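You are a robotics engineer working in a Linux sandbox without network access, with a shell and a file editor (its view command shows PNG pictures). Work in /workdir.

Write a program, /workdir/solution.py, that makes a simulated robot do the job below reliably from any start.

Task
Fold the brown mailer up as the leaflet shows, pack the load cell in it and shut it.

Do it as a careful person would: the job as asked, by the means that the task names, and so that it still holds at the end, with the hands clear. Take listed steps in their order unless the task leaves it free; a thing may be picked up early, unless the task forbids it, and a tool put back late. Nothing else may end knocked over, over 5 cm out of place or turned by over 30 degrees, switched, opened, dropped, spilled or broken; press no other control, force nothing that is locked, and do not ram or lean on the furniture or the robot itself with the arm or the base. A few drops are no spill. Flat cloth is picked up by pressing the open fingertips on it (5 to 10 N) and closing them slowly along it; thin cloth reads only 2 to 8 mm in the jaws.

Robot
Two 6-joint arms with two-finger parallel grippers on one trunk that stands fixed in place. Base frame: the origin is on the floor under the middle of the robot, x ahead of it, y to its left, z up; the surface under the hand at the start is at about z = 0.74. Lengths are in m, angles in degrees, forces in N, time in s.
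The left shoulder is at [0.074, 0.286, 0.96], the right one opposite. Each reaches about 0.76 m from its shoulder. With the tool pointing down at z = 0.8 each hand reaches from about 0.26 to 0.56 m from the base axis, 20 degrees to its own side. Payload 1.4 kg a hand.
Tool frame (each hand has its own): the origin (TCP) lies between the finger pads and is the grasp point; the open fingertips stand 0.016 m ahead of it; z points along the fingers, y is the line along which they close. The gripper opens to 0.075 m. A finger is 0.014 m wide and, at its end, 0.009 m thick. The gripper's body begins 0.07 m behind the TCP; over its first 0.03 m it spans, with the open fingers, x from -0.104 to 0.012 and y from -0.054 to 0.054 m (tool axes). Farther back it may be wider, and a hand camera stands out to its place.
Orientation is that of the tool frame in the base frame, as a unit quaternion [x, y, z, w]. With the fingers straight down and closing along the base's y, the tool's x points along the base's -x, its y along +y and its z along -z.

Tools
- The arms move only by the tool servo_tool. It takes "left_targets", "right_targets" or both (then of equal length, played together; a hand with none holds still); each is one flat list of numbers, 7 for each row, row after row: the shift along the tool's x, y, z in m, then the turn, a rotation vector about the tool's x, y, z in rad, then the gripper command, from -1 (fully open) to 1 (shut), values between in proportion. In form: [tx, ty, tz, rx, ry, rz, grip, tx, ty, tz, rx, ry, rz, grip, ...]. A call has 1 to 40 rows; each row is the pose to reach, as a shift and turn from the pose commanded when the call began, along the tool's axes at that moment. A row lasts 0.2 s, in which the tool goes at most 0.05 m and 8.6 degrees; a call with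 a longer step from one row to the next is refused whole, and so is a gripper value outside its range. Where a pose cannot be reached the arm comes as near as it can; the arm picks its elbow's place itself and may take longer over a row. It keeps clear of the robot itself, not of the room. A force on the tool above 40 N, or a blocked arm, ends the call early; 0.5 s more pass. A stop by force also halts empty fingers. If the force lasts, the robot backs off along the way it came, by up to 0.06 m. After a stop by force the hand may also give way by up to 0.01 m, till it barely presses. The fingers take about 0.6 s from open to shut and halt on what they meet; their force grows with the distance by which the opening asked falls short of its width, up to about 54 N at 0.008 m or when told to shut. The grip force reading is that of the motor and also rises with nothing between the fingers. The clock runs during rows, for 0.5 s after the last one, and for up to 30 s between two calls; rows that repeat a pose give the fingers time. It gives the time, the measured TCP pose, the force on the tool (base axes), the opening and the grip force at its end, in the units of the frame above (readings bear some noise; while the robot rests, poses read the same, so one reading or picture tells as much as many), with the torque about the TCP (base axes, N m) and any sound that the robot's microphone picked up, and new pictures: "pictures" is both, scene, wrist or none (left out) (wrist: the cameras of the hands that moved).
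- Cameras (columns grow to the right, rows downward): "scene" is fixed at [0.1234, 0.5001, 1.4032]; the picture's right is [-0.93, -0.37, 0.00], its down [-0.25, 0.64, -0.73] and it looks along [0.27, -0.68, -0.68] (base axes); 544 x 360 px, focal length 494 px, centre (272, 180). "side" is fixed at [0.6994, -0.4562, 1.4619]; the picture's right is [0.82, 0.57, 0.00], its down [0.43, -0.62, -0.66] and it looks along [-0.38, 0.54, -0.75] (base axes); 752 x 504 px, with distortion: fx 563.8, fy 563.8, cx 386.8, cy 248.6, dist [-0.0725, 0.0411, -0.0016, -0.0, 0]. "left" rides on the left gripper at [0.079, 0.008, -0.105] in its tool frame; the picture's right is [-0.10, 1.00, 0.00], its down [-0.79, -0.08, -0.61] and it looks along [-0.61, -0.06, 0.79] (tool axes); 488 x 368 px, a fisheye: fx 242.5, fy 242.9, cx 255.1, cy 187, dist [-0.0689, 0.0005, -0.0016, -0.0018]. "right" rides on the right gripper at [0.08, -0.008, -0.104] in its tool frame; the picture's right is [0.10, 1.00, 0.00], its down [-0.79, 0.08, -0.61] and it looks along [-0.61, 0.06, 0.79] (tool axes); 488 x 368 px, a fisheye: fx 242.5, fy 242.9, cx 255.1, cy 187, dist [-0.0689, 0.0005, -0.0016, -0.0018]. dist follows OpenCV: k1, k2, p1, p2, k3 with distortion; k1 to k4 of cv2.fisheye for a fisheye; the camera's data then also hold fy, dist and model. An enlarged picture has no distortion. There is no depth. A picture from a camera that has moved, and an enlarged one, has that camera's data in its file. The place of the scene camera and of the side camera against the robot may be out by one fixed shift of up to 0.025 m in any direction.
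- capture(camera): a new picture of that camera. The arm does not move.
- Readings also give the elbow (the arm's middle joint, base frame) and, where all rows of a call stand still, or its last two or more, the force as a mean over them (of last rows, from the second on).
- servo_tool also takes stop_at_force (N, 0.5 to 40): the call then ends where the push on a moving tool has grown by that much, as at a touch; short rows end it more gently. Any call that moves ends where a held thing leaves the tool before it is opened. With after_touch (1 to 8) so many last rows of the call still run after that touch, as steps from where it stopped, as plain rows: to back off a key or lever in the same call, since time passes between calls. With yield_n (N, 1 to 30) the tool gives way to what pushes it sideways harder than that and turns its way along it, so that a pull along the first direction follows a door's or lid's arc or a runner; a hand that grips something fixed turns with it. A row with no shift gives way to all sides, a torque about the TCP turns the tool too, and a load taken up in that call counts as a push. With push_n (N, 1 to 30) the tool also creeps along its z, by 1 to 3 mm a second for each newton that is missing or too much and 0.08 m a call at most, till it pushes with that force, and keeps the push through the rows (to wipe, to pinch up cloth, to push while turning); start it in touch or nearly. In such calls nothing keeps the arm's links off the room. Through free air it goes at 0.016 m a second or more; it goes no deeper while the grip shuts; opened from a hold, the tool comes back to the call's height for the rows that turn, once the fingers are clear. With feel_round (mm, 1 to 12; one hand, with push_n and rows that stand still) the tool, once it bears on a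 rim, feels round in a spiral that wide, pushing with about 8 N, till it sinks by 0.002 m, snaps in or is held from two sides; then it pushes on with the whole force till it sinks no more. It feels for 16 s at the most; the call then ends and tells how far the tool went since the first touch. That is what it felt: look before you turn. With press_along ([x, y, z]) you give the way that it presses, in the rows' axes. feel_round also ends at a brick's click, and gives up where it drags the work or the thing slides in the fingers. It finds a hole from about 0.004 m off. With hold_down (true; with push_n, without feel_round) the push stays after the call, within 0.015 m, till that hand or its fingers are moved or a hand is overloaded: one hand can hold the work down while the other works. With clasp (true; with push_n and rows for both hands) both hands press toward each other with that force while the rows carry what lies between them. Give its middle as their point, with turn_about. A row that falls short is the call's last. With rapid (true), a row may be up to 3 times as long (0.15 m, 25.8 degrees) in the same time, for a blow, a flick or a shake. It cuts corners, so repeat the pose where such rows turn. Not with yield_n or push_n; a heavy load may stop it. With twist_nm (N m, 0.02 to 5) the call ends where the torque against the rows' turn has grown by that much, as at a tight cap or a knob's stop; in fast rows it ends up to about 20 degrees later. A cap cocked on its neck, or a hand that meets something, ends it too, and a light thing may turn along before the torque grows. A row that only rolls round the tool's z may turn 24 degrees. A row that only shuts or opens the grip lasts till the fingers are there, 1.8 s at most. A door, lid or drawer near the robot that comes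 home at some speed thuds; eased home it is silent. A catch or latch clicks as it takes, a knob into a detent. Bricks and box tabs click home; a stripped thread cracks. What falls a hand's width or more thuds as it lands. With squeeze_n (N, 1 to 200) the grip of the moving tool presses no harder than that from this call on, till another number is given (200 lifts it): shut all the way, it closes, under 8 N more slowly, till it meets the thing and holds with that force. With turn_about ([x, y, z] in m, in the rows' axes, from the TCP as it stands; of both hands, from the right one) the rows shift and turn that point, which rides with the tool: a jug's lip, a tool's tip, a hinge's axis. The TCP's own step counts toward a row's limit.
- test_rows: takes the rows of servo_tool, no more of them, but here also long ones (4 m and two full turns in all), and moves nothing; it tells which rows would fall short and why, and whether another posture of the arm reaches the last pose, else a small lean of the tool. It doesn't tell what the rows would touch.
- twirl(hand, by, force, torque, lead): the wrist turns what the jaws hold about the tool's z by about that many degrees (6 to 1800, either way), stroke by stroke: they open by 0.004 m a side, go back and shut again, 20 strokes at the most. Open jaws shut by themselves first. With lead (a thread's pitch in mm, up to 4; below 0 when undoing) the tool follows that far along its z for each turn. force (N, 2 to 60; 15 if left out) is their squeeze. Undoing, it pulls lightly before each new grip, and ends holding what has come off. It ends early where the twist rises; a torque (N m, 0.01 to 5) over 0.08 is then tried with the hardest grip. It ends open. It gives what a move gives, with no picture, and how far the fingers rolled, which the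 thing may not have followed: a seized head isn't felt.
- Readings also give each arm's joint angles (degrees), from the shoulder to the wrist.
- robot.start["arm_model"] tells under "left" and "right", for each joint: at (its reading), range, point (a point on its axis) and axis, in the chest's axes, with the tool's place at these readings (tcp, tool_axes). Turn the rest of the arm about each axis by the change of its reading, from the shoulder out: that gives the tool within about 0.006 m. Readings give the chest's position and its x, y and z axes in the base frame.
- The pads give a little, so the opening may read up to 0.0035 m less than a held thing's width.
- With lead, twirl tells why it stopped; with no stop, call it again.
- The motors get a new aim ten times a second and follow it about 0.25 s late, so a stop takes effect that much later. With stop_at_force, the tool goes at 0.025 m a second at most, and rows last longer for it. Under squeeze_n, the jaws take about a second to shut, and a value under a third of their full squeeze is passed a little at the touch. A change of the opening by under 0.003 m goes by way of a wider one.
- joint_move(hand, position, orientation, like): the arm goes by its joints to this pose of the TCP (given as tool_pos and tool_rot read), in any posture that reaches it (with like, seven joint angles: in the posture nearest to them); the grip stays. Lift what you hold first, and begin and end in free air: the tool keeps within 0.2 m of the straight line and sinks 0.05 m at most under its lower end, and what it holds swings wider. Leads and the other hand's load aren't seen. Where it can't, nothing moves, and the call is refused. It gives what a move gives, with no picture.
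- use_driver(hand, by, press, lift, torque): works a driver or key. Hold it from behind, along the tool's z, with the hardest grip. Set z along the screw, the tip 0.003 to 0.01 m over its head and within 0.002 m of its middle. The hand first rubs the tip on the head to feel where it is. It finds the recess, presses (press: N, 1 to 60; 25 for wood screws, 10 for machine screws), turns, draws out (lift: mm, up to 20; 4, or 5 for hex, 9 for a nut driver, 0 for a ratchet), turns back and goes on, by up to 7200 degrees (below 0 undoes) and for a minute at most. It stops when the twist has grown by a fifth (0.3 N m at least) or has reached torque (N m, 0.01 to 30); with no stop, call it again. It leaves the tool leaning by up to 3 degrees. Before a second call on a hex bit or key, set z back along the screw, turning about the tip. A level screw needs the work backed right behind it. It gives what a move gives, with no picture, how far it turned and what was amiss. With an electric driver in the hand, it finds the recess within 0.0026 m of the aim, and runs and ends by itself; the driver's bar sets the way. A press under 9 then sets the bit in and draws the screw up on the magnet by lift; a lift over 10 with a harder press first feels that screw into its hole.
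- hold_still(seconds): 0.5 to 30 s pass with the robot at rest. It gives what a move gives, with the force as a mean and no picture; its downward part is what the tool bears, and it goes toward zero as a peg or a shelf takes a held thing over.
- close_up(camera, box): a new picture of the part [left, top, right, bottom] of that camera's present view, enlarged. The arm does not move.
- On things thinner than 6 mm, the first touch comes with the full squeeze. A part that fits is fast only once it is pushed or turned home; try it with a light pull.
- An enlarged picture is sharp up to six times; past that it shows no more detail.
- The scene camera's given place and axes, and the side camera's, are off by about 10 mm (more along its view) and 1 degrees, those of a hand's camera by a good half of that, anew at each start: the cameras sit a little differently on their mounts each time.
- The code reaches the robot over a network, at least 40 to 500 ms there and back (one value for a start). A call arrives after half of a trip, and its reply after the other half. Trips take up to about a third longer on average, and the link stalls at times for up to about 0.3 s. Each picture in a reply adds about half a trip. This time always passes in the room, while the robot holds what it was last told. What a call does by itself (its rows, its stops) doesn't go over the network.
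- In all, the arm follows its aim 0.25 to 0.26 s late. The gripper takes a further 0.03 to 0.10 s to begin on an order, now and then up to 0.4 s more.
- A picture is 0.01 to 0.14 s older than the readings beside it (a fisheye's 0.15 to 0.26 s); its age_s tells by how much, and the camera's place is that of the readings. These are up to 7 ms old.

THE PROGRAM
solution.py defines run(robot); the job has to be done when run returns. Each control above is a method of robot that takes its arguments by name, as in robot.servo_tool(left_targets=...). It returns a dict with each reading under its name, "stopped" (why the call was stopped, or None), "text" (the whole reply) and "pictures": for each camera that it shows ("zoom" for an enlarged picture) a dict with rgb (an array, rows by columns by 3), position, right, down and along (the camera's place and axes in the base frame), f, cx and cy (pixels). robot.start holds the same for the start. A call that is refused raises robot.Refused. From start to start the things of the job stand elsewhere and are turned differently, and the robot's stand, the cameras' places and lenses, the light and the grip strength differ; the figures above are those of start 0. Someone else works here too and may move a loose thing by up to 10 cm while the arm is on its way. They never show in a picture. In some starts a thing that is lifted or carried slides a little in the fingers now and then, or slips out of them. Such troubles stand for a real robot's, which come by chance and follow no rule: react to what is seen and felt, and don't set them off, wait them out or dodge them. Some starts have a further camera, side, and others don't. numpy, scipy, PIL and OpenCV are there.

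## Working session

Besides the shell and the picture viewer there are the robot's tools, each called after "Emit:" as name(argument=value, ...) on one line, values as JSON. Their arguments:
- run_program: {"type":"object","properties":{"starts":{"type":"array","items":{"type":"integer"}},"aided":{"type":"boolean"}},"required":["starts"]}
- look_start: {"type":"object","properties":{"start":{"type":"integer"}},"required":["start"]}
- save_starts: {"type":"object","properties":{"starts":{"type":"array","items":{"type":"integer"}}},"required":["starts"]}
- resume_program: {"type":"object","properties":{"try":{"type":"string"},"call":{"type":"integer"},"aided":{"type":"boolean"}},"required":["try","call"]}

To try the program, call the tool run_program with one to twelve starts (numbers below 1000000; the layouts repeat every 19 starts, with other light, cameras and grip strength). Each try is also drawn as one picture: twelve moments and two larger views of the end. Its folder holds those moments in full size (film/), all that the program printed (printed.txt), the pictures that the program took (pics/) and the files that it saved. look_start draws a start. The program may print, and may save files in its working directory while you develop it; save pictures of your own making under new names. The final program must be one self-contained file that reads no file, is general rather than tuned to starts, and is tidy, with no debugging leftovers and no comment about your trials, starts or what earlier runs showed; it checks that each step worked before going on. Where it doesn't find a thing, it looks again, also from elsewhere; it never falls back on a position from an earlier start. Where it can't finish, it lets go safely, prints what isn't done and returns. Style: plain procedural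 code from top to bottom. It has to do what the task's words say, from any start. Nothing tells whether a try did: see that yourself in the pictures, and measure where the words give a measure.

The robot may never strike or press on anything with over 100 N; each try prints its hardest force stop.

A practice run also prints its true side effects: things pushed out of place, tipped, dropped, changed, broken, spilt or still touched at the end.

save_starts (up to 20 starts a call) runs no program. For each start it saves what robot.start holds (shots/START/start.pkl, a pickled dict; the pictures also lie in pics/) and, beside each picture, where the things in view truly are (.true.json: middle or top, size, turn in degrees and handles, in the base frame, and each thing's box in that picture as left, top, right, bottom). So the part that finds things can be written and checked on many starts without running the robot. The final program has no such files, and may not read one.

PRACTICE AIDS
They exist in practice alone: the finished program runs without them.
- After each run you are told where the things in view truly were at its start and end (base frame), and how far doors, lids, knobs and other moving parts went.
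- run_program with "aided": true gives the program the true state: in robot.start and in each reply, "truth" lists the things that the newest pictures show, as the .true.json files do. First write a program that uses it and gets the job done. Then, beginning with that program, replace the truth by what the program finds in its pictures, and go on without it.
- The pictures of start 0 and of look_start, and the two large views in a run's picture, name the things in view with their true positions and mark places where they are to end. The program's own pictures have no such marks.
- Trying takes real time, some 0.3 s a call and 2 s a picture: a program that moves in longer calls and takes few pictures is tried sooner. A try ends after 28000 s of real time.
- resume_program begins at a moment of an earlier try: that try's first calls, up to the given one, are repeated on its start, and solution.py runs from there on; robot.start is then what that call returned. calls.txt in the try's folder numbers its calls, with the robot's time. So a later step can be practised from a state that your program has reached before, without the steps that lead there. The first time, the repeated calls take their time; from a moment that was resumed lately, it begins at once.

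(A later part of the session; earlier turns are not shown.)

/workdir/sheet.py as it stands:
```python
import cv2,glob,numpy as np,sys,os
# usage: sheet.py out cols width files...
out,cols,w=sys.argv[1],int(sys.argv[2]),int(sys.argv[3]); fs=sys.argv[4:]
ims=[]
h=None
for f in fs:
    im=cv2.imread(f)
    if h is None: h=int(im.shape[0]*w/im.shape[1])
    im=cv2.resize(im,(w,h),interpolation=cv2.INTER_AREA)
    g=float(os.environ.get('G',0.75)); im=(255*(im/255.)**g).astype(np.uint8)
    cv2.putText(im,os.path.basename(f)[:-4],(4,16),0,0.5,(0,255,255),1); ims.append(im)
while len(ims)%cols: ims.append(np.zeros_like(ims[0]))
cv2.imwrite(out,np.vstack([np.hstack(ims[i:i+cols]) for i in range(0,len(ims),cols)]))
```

View /workdir/pics/a.png

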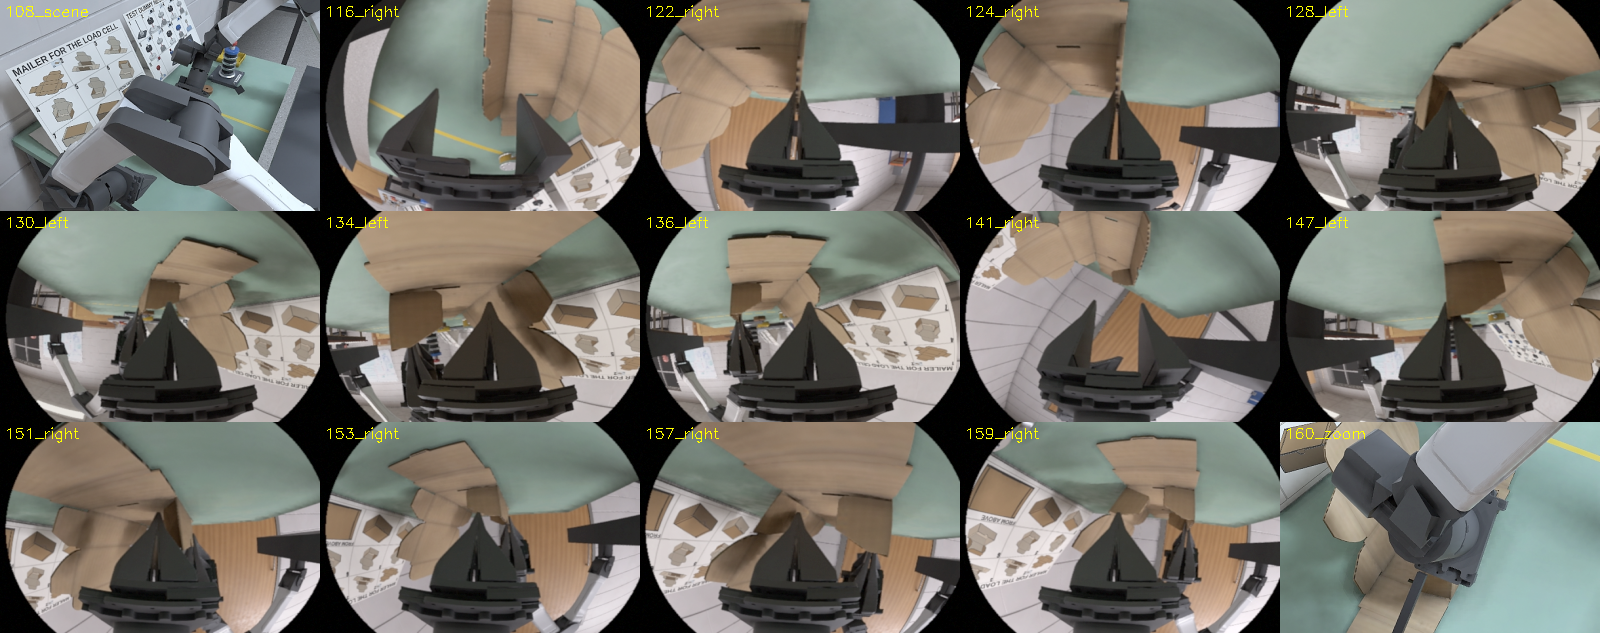

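```bash
cd /workdir; ls dev; cat b.sh last.sh; cat dev/base.py dev/kin.py dev/vis.py
```

```text
a1.py
a10.py
a2.py
a3.py
a4.py
a5.py
a6.py
a7.py
a8.py
a9.py
base.py
cal.py
cal10.pkl
dry.py
e1.py
e10.py
e11.py
e12.py
e13.py
e14.py
e2.py
e3.py
e4.py
e5.py
e6.py
e7.py
e8.py
e9.py
fit.py
geo.py
key.py
kin.py
kin0.py
lib.py
mk.py
mov.py
s1.py
s2.py
s3.py
s4.py
vis.py
#!/bin/bash
cd /workdir/dev; python3 mk.py "$@" && python3 dry.py | grep -v '^== mark' | cut -c1-200
#!/bin/bash
# last.sh [n last pics] [cols] [width]
d=$(ls -d runs/0* | tail -1); cat $d/out.txt | cut -c1-260
[ -n "$1" ] && python3 sheet.py pics/a.png ${2:-4} ${3:-366} $(ls $d/pics/*.png | tail -$1)
date +%T
import numpy as np, pickle, cv2
from scipy.spatial.transform import Rotation as Rot
HANDS=('left','right')
S={}
LOG=[]
def rv(v): return Rot.from_rotvec(v).as_matrix()
def rz(d): return rv([0,0,np.radians(d)])
def rx(d): return rv([np.radians(d),0,0])
def ry(d): return rv([0,np.radians(d),0])
R0=np.diag([-1.,1,-1])
def pose(p,R):
    T=np.eye(4);T[:3,:3]=R;T[:3,3]=p;return T
def reading(h,r=None):
    r=r or S['last']
    return pose(r[h+'_tool_pos'],Rot.from_quat(r[h+'_tool_rot']).as_matrix())
import copy,base64,time,traceback
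from scipy.optimize import least_squares
np.set_printoptions(suppress=True,linewidth=200,precision=1)
STATE=None
TXT=open('out.txt','a') if __name__!='__main__' else None
def say(*a):
    print(*a,file=TXT,flush=True)
def run(robot):
    global ROBOT
    ROBOT=robot
    if STATE: S.update(pickle.loads(base64.b64decode(STATE)))
    else:
        S['last']=robot.start
        S['cmd']={h:reading(h) for h in HANDS}
        S['grip']={h:float(np.clip(1-2*robot.start[h+'_opening']/0.075,-1,1)) for h in HANDS}
        S['truth']={};S['n']=-1;S['dq']={h:np.zeros(6) for h in HANDS}
        note(robot.start)
    try: main()
    except Exception:
        say('\n'.join(l for l in traceback.format_exc().split('\n') if 'File' in l or 'Error' in l))
    finally:
        mark('end');pickle.dump(LOG,open('log.pkl','wb'));pickle.dump(MARKS,open('marks.pkl','wb'))
MARKS={}
def mark(name):
    MARKS[name]=copy.deepcopy(S);say('== mark',name,'call',S['n'],'t',S['last']['clock'])
def note(r):
    S['n']+=1
    if 'left_tool_pos' in r: S['last']={k:v for k,v in r.items() if k!='pictures'}
    for t in r.get('truth',[]) or []: S['truth'][t['name']]=t
    LOG.append((S['n'],r,{h:S['cmd'][h].copy() for h in HANDS},copy.deepcopy(S.get('belief'))))
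    return r
def between(A,B,u):
    w=Rot.from_matrix(A[:3,:3].T@B[:3,:3]).as_rotvec()
    return pose(A[:3,3]+(B[:3,3]-A[:3,3])*u,A[:3,:3]@rv(w*u))
def nrows(A,B,step,turn):
    d=np.linalg.norm(A[:3,3]-B[:3,3]);a=np.degrees(Rot.from_matrix(A[:3,:3].T@B[:3,:3]).magnitude())
    return max(1,int(np.ceil(max(d/step,a/turn)-1e-9)))
def play(paths,pictures='none',**kw):
    """paths: hand -> list of (T,grip)"""
    n=max(len(p) for p in paths.values())
    for i in range(0,n,40):
        args={};end={}
        for h,p in paths.items():
            p=(p+[p[-1]]*(n-len(p)))[i:i+40];C=np.linalg.inv(S['cmd'][h]);rows=[]
            for T,g in p:
                D=C@T;rows+=[*D[:3,3],*Rot.from_matrix(D[:3,:3]).as_rotvec(),g]
            args[h+'_targets']=[float(x) for x in rows];end[h]=p[-1]
        r=ROBOT.servo_tool(pictures=pictures if i+40>=n else 'none',**args,**kw)
        for h in end: S['cmd'][h]=end[h][0].copy();S['grip'][h]=end[h][1]
        if r['stopped']:
            say('STOP',r['stopped'])
            for h in end: S['cmd'][h]=reading(h,r)
        for k in r:
            if 'reach' in k or 'sound' in k or 'heard' in k: say('!!',k,r[k])
        note(r)
        if r['stopped'] and 'stop_at_force' in kw: break
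        if r['stopped'] or any('reach' in k for k in r): raise RuntimeError('stopped or short')
    return r
def path(h,pts,step=0.03,turn=7,hold=0):
    A=S['cmd'][h];g0=S['grip'][h];out=[]
    for B in pts:
        g=g0
        if isinstance(B,tuple): B,g=B
        n=nrows(A,B,step,turn)
        out+=[(between(A,B,(i+1)/n),g0+(g-g0)*(i+1)/n) for i in range(n)]
        A=B;g0=g
    return out+[out[-1]]*hold
def go(h,*pts,step=0.03,turn=7,hold=0,**kw):
    return play({h:path(h,pts,step,turn,hold)},**kw)
def go2(L,R,step=0.03,turn=7,hold=0,**kw):
    return play({'left':path('left',L,step,turn,hold),'right':path('right',R,step,turn,hold)},**kw)
def zoom(c,box):
    return note(ROBOT.close_up(camera=c,box=[int(b) for b in box]))['pictures']['zoom']
def capture(c):
    return note(ROBOT.capture(camera=c))['pictures'][c]
def mailer():
    t=S['truth']['brown mailer'];return pose([*t['centre'][:2],0.74],rz(t['yaw']))
def angles():
    return ' '.join(''.join(w[0] for w in n.split()[2:])+'=%.0f'%t['now'] for n,t in sorted(S['truth'].items()) if 'now' in t and abs(t['now'])>0.5)
def show(h,tag=''):
    D=reading(h);C=S['cmd'][h]
    say(tag,h,'t',S['last']['clock'],'read',np.round(D[:3,3]*1000,1),'err',np.round((D[:3,3]-C[:3,3])*1000,1),'rot',np.round(np.degrees(Rot.from_matrix(D[:3,:3]@C[:3,:3].T).as_rotvec()),1),'F',S['last'][h+'_wrist_force'])

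# ---- arm kinematics
SIGN={'left':1,'right':-1}
LIMITS=np.array([[-148,173],[-88,118],[2,175],[-88,88],[2,178],[-118,118]],float)
def fk(h,q):
    sg=SIGN[h];q=np.radians(q)
    R=rv([0,0,-sg*q[0]]);p=np.array([0.06,sg*0.3,0.96])+R@[0.02,0,0]
    for a,link in zip(q[1:4],([0,0,0.264],[-0.06,0,0.245],[0,0,0.074])):
        R=R@rv([0,a,0]);p=p+R@link
    R=R@rv([-sg*(q[4]-np.pi/2),0,0])@rv([0,0,-sg*q[5]])
    return pose(p+R@[0.0441,0,0.1663],R)
def ik(h,T):
    sg=SIGN[h];R=T[:3,:3]
    w=T[:3,3]-R@[0.0441,0,0.1663]-[0.06,sg*0.3,0.96]
    a=np.arctan2(w[1],w[0]);L=rv([0,0,-a])@R
    pitch=np.arctan2(L[0,2],L[2,2])%(2*np.pi);roll=-np.arcsin(L[1,2])
    K=rv([-roll,0,0])@rv([0,-pitch,0])@L
    r=np.hypot(w[0],w[1])-0.02-0.074*np.sin(pitch);z=w[2]-0.074*np.cos(pitch)
    fore=np.hypot(0.06,0.245);bend=np.arctan2(0.06,0.245)
    c=(r*r+z*z-0.264**2-fore**2)/(2*0.264*fore)
    e=np.arccos(np.clip(c,-1,1))
    q2=np.arctan2(r,z)-np.arctan2(fore*np.sin(e),0.264+fore*np.cos(e));q3=e+bend
    q=np.degrees([-sg*a,q2,q3,pitch-q2-q3,np.pi/2-sg*roll,-sg*np.arctan2(K[1,0],K[0,0])])
    margin=min(np.min(q-LIMITS[:,0]),np.min(LIMITS[:,1]-q),(0.985-c)*200)
    return q,margin
def joints(h,r): return np.delete(r[h+'_joint angles'],2)

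# ---- the mailer's panels (mm, laid flat): parent, hinge point, hinge axis, outline
def mirror(p): return [(-x,y) for x,y in p[::-1]]
def both(p): return p+mirror(p)
PANELS={'base':(None,None,None,both([(73.2,-44),(73.2,44)])),
 'front':('base',(0,-44),(-1,0),[(70.2,-92.4),(70.2,-44),(-70.2,-44),(-70.2,-92.4),(-10.9,-92.4),(-9.4,-86.9),(-5.4,-83),(0,-81.5),(5.4,-83),(9.4,-86.9),(10.9,-92.4)]),
 'back':('base',(0,44),(1,0),both([(70.2,44),(70.2,93.2)])),
 'lid':('back',(0,93.2),(1,0),both([(62.3,93.2),(62.3,177.6)])),
 'flap':('lid',(0,177.6),(1,0),both([(57.2,177.6),(57.2,199),(55.6,207),(51,213.8),(44.3,218.4),(36.2,220)]))}
for _n,_p,_x,_o in (('outer','base',73.2,[(73.2,-44),(79,-45.4),(122.3,-45.4),(122.3,45.4),(79,45.4),(73.2,44)]),
    ('top','outer',122.3,[(122.3,-41.2),(129.2,-41.2),(129.2,41.2),(122.3,41.2)]),
    ('inner','top',129.2,[(129.2,-41.2),(175.7,-38.4),(175.7,-10),(178.7,-8),(178.7,8),(175.7,10),(175.7,38.4),(129.2,41.2)]),
    ('fear','front',70.2,[(70.2,-90.2),(84.5,-89.5),(109.6,-75),(109.6,-50.5),(106,-47),(70.2,-47)]),
    ('bear','back',70.2,[(70.2,47),(106,47),(109.6,50.5),(109.6,75.5),(84.5,90),(70.2,90.8)]),
    ('wing','lid',62.3,[(62.3,95.8),(69,97),(76,101),(83,107),(89.5,113.5),(96,122),(101.8,131.5),(101.8,157),(62.3,170.5)])):
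    for _s,_t in ((1,'R'),(-1,'L')):
        PANELS[_n+_t]=(_p+_t if _p in('outer','top') else _p,(_s*_x,0),(0,-_s),_o if _s>0 else mirror(_o))
HALF=0.0014
def frames(ang):
    F={}
    for n,(par,pt,ax,_) in PANELS.items():
        if par is None: F[n]=pose([0,0,HALF],np.eye(3));continue
        R=rv(np.array([*ax,0.])*np.radians(ang.get(n,0)));p=np.array([*pt,0])/1000
        F[n]=F[par]@pose(p-R@p,R)
    return F
def apply(T,X): return np.asarray(X)@T[:3,:3].T+T[:3,3]
def cam_pose(p):
    U,_,V=np.linalg.svd(np.stack([p['right'],p['down'],p['along']],1))
    return pose(p['position'],U@V)
def project(p,X):
    """Pixels of points given in the camera's frame."""
    r=np.hypot(X[...,0],X[...,1])+1e-12
    if p.get('model')=='fisheye':
        t=np.arctan2(r,X[...,2]);k=p['dist']
        xy=X[...,:2]*(t*(1+t**2*(k[0]+t**2*(k[1]+t**2*(k[2]+t**2*k[3]))))/r)[...,None]
    else:
        xy=X[...,:2]/np.maximum(X[...,2:],1e-4)
        if 'dist' in p:
            k=p['dist'];s=np.minimum((xy**2).sum(-1),1.5);x,y=xy[...,0],xy[...,1]
            xy=xy*(1+s*(k[0]+s*(k[1]+s*k[4])))[...,None]+np.stack([2*k[2]*x*y+k[3]*(s+2*x*x),k[2]*(s+2*y*y)+2*k[3]*x*y],-1)
    return xy*[p['f'],p.get('fy',p['f'])]+[p['cx']-0.5,p['cy']-0.5]
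def sample(im,q):
    s=q.shape[:-1];q=q.reshape(-1,q.shape[-2],2).astype(np.float32)
    return cv2.remap(im,q[...,0],q[...,1],cv2.INTER_LINEAR).reshape(*s,*im.shape[2:])
```

```bash
cd /workdir; cat dev/fit.py dev/cal.py dev/mov.py dev/geo.py
```

```text
NAMES=list(PANELS)
def rim_points():
    pts,dirs,own=[],[],[]
    for i,n in enumerate(NAMES):
        o=np.array(PANELS[n][3],float)
        if np.sum(o[:,0]*np.roll(o[:,1],-1)-o[:,1]*np.roll(o[:,0],-1))<0: o=o[::-1]
        for a,b in zip(o,np.roll(o,-1,0)):
            L=np.linalg.norm(b-a);k=max(1,int(L/4))
            for u in (np.arange(k)+.5)/k:
                pts.append([*(a+u*(b-a))/1000,0]);dirs.append([*(b-a)/L,0]);own.append(i)
    return np.array(pts),np.array(dirs),np.array(own)
RIM,ALONG,OWNER=rim_points()
OUT=np.cross(ALONG,[0,0,1])
MASKS=np.zeros((len(NAMES),800,800),np.uint8)
for _i,_n in enumerate(NAMES): cv2.fillPoly(MASKS[_i],[np.round((np.array(PANELS[_n][3])+[200,150])*2*8).astype(np.int32)],1,shift=3)
def stack(ang):
    F=frames(ang);return np.array([F[n] for n in NAMES])
def hits(F,eye,X):
    """For rays from eye through X: the ray parameter (1 at X) at which each panel is met, inf if it is not."""
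    Fi=np.linalg.inv(F);e=Fi[:,:3,:3]@eye+Fi[:,:3,3]
    d=np.einsum('pij,nj->pni',Fi[:,:3,:3],X-eye)
    best=np.full(d.shape[:2],np.inf)
    for z in (-HALF,HALF):
        t=(z-e[:,2:3])/np.where(np.abs(d[...,2])<1e-9,1e-9,d[...,2])
        uv=np.clip(np.round(((e[:,None,:2]+t[...,None]*d[...,:2])*1000+[200,150])*2),0,799).astype(int)
        inside=MASKS[np.arange(len(F))[:,None],uv[...,1],uv[...,0]]>0
        best=np.minimum(best,np.where(inside&(t>0),t,np.inf))
    return best
def features(p):
    im=cv2.GaussianBlur(p['rgb'].astype(np.float32),(0,0),0.7)
    r,g,b=im[...,0],im[...,1],im[...,2]
    warm=np.log((r+4)/(g+4))
    card=(warm>0.15)&(warm<0.45)&(g>b+3)&(r>40)
    k=np.exp(-np.median(warm[card])) if card.sum()>50 else 0.78
    return np.dstack([g-k*r,warm,np.log(im.mean(-1)+5)])
def silhouette(p,Tcm,F):
    eye=np.linalg.inv(Tcm)[:3,3];R=F[OWNER,:3,:3]
    rot=lambda V:np.einsum('nij,nj->ni',R,V)
    X=rot(RIM)+F[OWNER,:3,3];t=rot(ALONG);up=R[:,:,2];o=rot(OUT)
    w=np.cross(t,X-eye);w/=np.linalg.norm(w,axis=1)[:,None]
    w*=np.sign((w*o).sum(1))[:,None]
    side=np.sign((w*up).sum(1))
    X=X+up*(side*HALF)[:,None]
    free=~np.isfinite(hits(F,eye,X+w*0.002)).any(0)&~np.isfinite(hits(F,eye,X+w*0.005)).any(0)
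    q=project(p,apply(Tcm,X));tq=project(p,apply(Tcm,X+t*0.001))-q
    n=np.stack([tq[:,1],-tq[:,0]],1);n/=np.linalg.norm(n,axis=1)[:,None]+1e-9
    n*=np.sign((n*(project(p,apply(Tcm,X+w*0.001))-q)).sum(1))[:,None]
    H,W=p['rgb'].shape[:2]
    ok=free&(q[:,0]>4)&(q[:,0]<W-5)&(q[:,1]>4)&(q[:,1]<H-5)&(apply(Tcm,X)[:,2]>0.01)
    local=RIM+np.outer(side*HALF,[0,0,1])
    return np.nonzero(ok)[0],local[ok],q[ok],n[ok]
def find_edges(feat,q,n,reach):
    s=np.arange(-reach-3,reach+3.01,0.5)
    P=sample(feat,q[:,None]+s[None,:,None]*n[:,None])
    g=P[...,0];d=g[:,8:-4]-g[:,4:-8];s=s[6:-6]
    ok=(P[:,:-12,1]>0.10)&(P[:,12:,1]<0.08)&(g[:,12:]>8)
    sc=np.where(ok,d,0)*np.exp(-0.5*(s/reach)**2)
    j=np.clip(sc.argmax(1),1,len(s)-2);i=np.arange(len(q))
    a,b,c=d[i,j-1],d[i,j],d[i,j+1]
    off=s[j]+0.25*np.clip((c-a)/np.maximum(2*b-a-c,1e-6),-2,2)
    return off,sc[i,j]>3
def twist(v): return pose(v[:3],rv(v[3:6]))
def fit_view(p,Tcm,ang={},reaches=(22,16,10,6,4,3,3)):
    feat=features(p);F=stack(ang)
    for reach in reaches:
        idx,local,q,n=silhouette(p,Tcm,F)
        off,ok=find_edges(feat,q,n,reach)
        X=(np.einsum('nij,nj->ni',F[OWNER[idx],:3,:3],local)+F[OWNER[idx],:3,3])[ok];q,n,off=q[ok],n[ok],off[ok]
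        J=np.stack([((project(p,apply(Tcm@twist(np.eye(6)[k]*1e-5),X))-q)*n).sum(1)/1e-5 for k in range(6)],1)
        v=np.zeros(6)
        for _ in range(5):
            w=1/(1+((off-J@v)/(reach*0.2))**2)
            v=np.linalg.solve((J.T*w)@J+np.diag([1e4]*3+[1e2]*3),(J.T*w)@off)
        Tcm=Tcm@twist(v)
    return Tcm,ok.sum(),len(ok),np.median(np.abs(off-J@v)),(idx[ok],off-J@v)
def draw(p,Tcm,ang={},k=2):
    im=cv2.resize((255*(p['rgb'][...,::-1]/255.)**.75).astype(np.uint8),None,fx=k,fy=k,interpolation=cv2.INTER_CUBIC);F=stack(ang)
    X=np.einsum('nij,nj->ni',F[OWNER,:3,:3],RIM)+F[OWNER,:3,3]
    vis=hits(F,np.linalg.inv(Tcm)[:3,3],X).min(0)>0.95
    for u in (project(p,apply(Tcm,X[vis]))+.5)*k*16: cv2.circle(im,tuple(np.clip(u,-1e6,1e6).astype(int).tolist()),20,(0,0,255),-1,cv2.LINE_AA,4)
    return im

TIP=np.array([0.005,0.0385,0.016])
def find_tip(gray,guess):
    K=4;x0,y0=np.round(guess).astype(int)-[30,32]
    w=cv2.resize(gray[y0:y0+80,x0:x0+60],None,fx=K,fy=K,interpolation=cv2.INTER_CUBIC)
    dark=np.percentile(w[-10*K:],15);light=np.percentile(w[:25*K],40)
    n,lab,st,_=cv2.connectedComponentsWithStats((w<dark+0.5*(light-dark)).astype(np.uint8))
    v,u=np.nonzero(lab==1+np.argmax(st[1:,4]));top=v<v.min()+1.5*K
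    return np.array([u[top].mean()+.5,v.min()+.5])/K-.5+[x0,y0]
def calibrate(views,M0):
    """views: (hand, tool reading, picture, mailer in camera frame)"""
    X0={};tips={};lens={}
    for h in HANDS:
        mine=[v for v in views if v[0]==h]
        X0[h]=np.linalg.inv(mine[-1][1])@cam_pose(mine[-1][2]);lens[h]={k:v for k,v in mine[-1][2].items() if k!='rgb'}
        gray=np.median([v[2]['rgb'].mean(-1) for v in mine],0).astype(np.float32)
        tips[h]=np.array([find_tip(gray,project(lens[h],apply(np.linalg.inv(X0[h]),TIP*[1,s,1]))) for s in(-1,1)])
    Q=[ik(v[0],v[1])[0] for v in views]
    def unpack(P):
        return M0@pose([P[0],P[1],0],rv([0,0,P[2]])),{h:np.degrees(P[3+12*i:9+12*i]) for i,h in enumerate(HANDS)},{h:X0[h]@twist(P[9+12*i:15+12*i]) for i,h in enumerate(HANDS)}
    prior=np.array([.03,.03,.1]+2*([.035]*6+[.006,.006,.009]+[.01]*3))
    def res(P):
        M,dq,X=unpack(P);out=[]
        for q,(h,_,_,Tcm) in zip(Q,views):
            G=fk(h,q+dq[h]);E=G@X[h]@Tcm@np.linalg.inv(M);tip=apply(G,[0,0,.016])
            out+=[*(apply(E,tip)-tip)*1000,*np.degrees(Rot.from_matrix(E[:3,:3]).as_rotvec())*4]
        for h in HANDS: out+=list(3*(project(lens[h],apply(np.linalg.inv(X[h]),[TIP*[1,-1,1],TIP]))-tips[h]).ravel())
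        return np.r_[out,0.7*P/prior]
    s=least_squares(res,np.zeros(27),loss='soft_l1',f_scale=1.5,x_scale=prior)
    M,S['dq'],S['X']=unpack(s.x);S['lens']=lens
    say('cal',s.x[:3]*[1000,1000,57.3],S['dq'],s.x[9:15]*([1000]*3+[57.3]*3),s.x[21:27]*([1000]*3+[57.3]*3))
    say(s.fun[:6*len(views)].reshape(-1,6).std(0),np.abs(s.fun[:6*len(views)]).max(),s.fun[6*len(views):6*len(views)+8]/3)
    return M
def true_pose(h,r=None): return fk(h,ik(h,reading(h,r))[0]+S['dq'][h])

def to_cmd(h,T):
    q,m=ik(h,T);q=q-S['dq'][h];C=fk(h,q)
    if ik(h,C)[1]<1 or m<-5: raise RuntimeError(f'out of reach {h} {q} {T[:3,3]}')
    return C
def mm(*p): return np.array(p,float)/1000
def at(p,R,pt=(0,0,16)):
    """Tool pose (world) that puts the tool point pt (mm) at p (mm, mailer frame), R in the mailer frame."""
    return S['M']@pose(mm(*p)-R@mm(*pt),R)
def mv(h,*pts,**kw):
    return go(h,*[(to_cmd(h,p[0]),p[1]) if isinstance(p,tuple) else to_cmd(h,p) for p in pts],**kw)
def where(h,pt=(0,0,16)): return apply(np.linalg.inv(S['M'])@true_pose(h),mm(*pt))*1000
def aim(h,pt=(0,0,16)): return apply(np.linalg.inv(S['M'])@fk(h,ik(h,S['cmd'][h])[0]+S['dq'][h]),mm(*pt))*1000
def rep(h,tag='',pt=(0,0,16)):
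    t=S['truth']['brown mailer']
    say(tag,h,'t',S['last']['clock'],'aim',aim(h,pt),'at',where(h,pt),'F',S['M'][:3,:3].T@np.array(S['last'].get(h+'_mean force',S['last'][h+'_wrist_force'])),'|',angles(),t['centre'],t['yaw'],t['tilt'])
def snap(c='scene',r=0.16,p=(0,0,30)):
    P=ROBOT.start['pictures'].get(c) if c not in S.setdefault('cams',{}) else S['cams'][c]
    if P is None: P=capture(c)
    S['cams'][c]={k:v for k,v in P.items() if k!='rgb'}
    X=apply(np.linalg.inv(cam_pose(P))@S['M'],mm(*p));q=project(P,X);w=P['f']*r/X[2]
    W,H=(544,360) if c=='scene' else (752,504)
    return zoom(c,[max(0,q[0]-w),max(0,q[1]-w*.66),min(W,q[0]+w),min(H,q[1]+w*.66)])
STIFF=np.array([80,80,80,10,10,10.])
def jac(h,q,pt=(0,0,0)):
    T=fk(h,q);J=[]
    for k in range(6):
        B=fk(h,q+np.eye(6)[k]*1e-3);J.append(apply(B,mm(*pt))-apply(T,mm(*pt)))
    return np.array(J).T/np.radians(1e-3)
def cmd(h,p,R,pt=(0,0,17.5),F=(0,0,0)):
    """Command that brings tool point pt to p (mailer frame) and makes it push there with F."""
    q,m=ik(h,at(p,R,pt))
    q=q-S['dq'][h]+np.degrees(jac(h,q,pt).T@(S['M'][:3,:3]@F)/STIFF);C=fk(h,q)
    if ik(h,C)[1]<0.5 or m<-5: raise RuntimeError(f'out of reach {h} {q} {p}')
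    return C
def force(h,pt=(0,0,17.5)):
    q=ik(h,reading(h))[0];tau=STIFF*np.radians(ik(h,S['cmd'][h])[0]-q);w=1/np.array([1,1,1,.25,.25,.25])
    return S['M'][:3,:3].T@np.linalg.lstsq(jac(h,q,pt).T*w[:,None],tau*w,rcond=None)[0]
def rep(h,tag='',pt=(0,0,17.5)):
    t=S['truth']['brown mailer']
    say(tag,h[0],'t',S['last']['clock'],'at',where(h,pt),'F',force(h,pt),'|',angles(),'|',t['centre'],t['yaw'],t['tilt'])

def ori(cam,lx=0,ly=0):
    """Fingers down with the camera towards azimuth cam, then pointed lx, ly degrees towards +x, +y."""
    return rv(np.radians([ly,-lx,0]))@rz(cam-180)@R0
def hand_boxes(gap):
    g=gap/2;B=[]
    for s in(-1,1):
        for x0,z0,z1,t in((-7,4,17,7.5),(-20,-8,4,8.5),(-34,-20,-8,11),(-52,-32,-20,15),(-78,-44,-32,20),(-104,-64,-44,23)):
            B.append((x0,8,min(s*g,s*(g+t)),max(s*g,s*(g+t)),z0,z1))
    B+=[(-104,12,-54,54,-86,-64),(-98,-14,-29,29,-112,-86),(-73,-15,-29,29,-195,-112),(-15,80,-12,12,-122,-110),(72,104,-22,22,-131,-99)]
    B=np.array(B,float).reshape(-1,3,2)/1000
    return B.mean(2),(B[...,1]-B[...,0])/2
def box_points(c,hf,step=0.012):
    out=[]
    for a,b in zip(c,hf):
        g=np.stack(np.meshgrid(*[np.linspace(-1,1,int(2*x/step)+2) for x in b]),-1).reshape(-1,3)
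        out.append(a+b*g[np.abs(g).max(1)>.99])
    return np.concatenate(out)
def box_dist(P,c,hf):
    d=np.abs(P[:,None]-c)-hf
    return (np.linalg.norm(np.maximum(d,0),axis=2)+np.minimum(d.max(2),0)).min(1)
def arm_balls(h,T):
    q=np.radians(ik(h,T)[0]);sg=SIGN[h]
    R=rv([0,0,-sg*q[0]]);p=np.array([0.06,sg*0.3,0.96])+R@[0.02,0,0];P=[]
    for a,link in zip(q[1:4],([0,0,0.264],[-0.06,0,0.245],[0,0,0.074])):
        R=R@rv([0,a,0]);p=p+R@link;P.append(p)
    return np.array([*np.linspace(P[0],P[1],7),P[2]+R@[-0.065,0,0],P[2]+R@[-0.05,0,-0.045]]),0.042
def gap_of(g): return 37.5*(1-g)
def clear(hands,M,ang={},tips=True):
    """hands: h->(T,grip). Returns least clearances in mm."""
    out={};P={};F=stack(ang)
    for h,(T,g) in hands.items():
        c,hf=hand_boxes(gap_of(g));L=box_points(c,hf,0.008);P[h]=apply(T,L);balls,r=arm_balls(h,T)
        out[h[0]+'reach']=ik(h,T)[1]/1000
        out[h[0]+'deck']=min(box_dist(P[h],np.array([[0,0,.86]]),np.array([[.207,.41,.025]])).min(),box_dist(balls,np.array([[0,0,.86]]),np.array([[.207,.41,.025]])).min()-r)
        body=L[:,2]<-0.008
        out[h[0]+'table']=P[h][body,2].min()-0.74
        Q=apply(np.linalg.inv(M),P[h][body]);best=(1,'')
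        for i,n in enumerate(NAMES):
            l=apply(np.linalg.inv(F[i]),Q);uv=np.clip(np.round((l[:,:2]*1000+[200,150])*2),0,799).astype(int)
            d=np.hypot(DIST[i][uv[:,1],uv[:,0]],l[:,2]).min()-HALF
            best=min(best,(d,n))
        out[h[0]+'_'+best[1]]=best[0]
    if len(hands)==2:
        d=1
        for a,b in(HANDS,HANDS[::-1]):
            T,g=hands[b];c,hf=hand_boxes(gap_of(g));Ti=np.linalg.inv(T);balls,r=arm_balls(a,hands[a][0])
            d=min(d,box_dist(apply(Ti,P[a]),c,hf).min(),box_dist(apply(Ti,balls),c,hf).min()-r,np.linalg.norm(balls[:,None]-arm_balls(b,T)[0],axis=2).min()-2*r)
        out['hands']=d
    return {k:int(round(v*1000)) for k,v in out.items()}
DIST=[cv2.distanceTransform(1-m,cv2.DIST_L2,5)/2000 for m in MASKS]
def low(R):
    c=np.array([(x,y,17.5) for x in(-7,0,7) for y in(-7.5,0,7.5)]);z=(c@R.T)[:,2];return c[z<z.min()+.6].mean(0)
def hold(h,x,y,H,f=14):
    hp=low(H)
    go(h,(cmd(h,(x,y,70),H,hp),1),cmd(h,(x,y,12),H,hp));go(h,cmd(h,(x,y,2),H,hp),cmd(h,(x,y,3),H,hp,(0,0,-f)),step=.005,hold=1);rep(h,'hold',hp)
def seen(h,p,ang={}):
    Tcm=np.linalg.inv(true_pose(h)@S['X'][h])@S['M']
    Tcm,n,N,e,_=fit_view(p,Tcm,ang,reaches=(12,8,5,3,3))
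    return np.linalg.inv(S['X'][h]@Tcm)
def grip_for(w): return 1-w/37.5
def opening(h): return S['last'][h+'_opening']*1000
def tang():
    out={}
    for n,t in S['truth'].items():
        if 'now' in t:
            w=n.split()[2:];s={'left':'L','right':'R'}.get(w[0],'');k=' '.join(w[1:] if s else w)
            out[{'front wall':'front','back wall':'back','lid':'lid','tuck flap':'flap','outer wall':'outer','wall top':'top','inner wall':'inner','front ear':'fear','back ear':'bear','lid wing':'wing'}[k]+s]=t['now']
    return out
def relook(h,r=None):
    r=r or go(h,S['cmd'][h],hold=2,pictures='wrist')
    G=seen(h,r['pictures'][h],tang());S['M']=true_pose(h)@np.linalg.inv(G);return G
```

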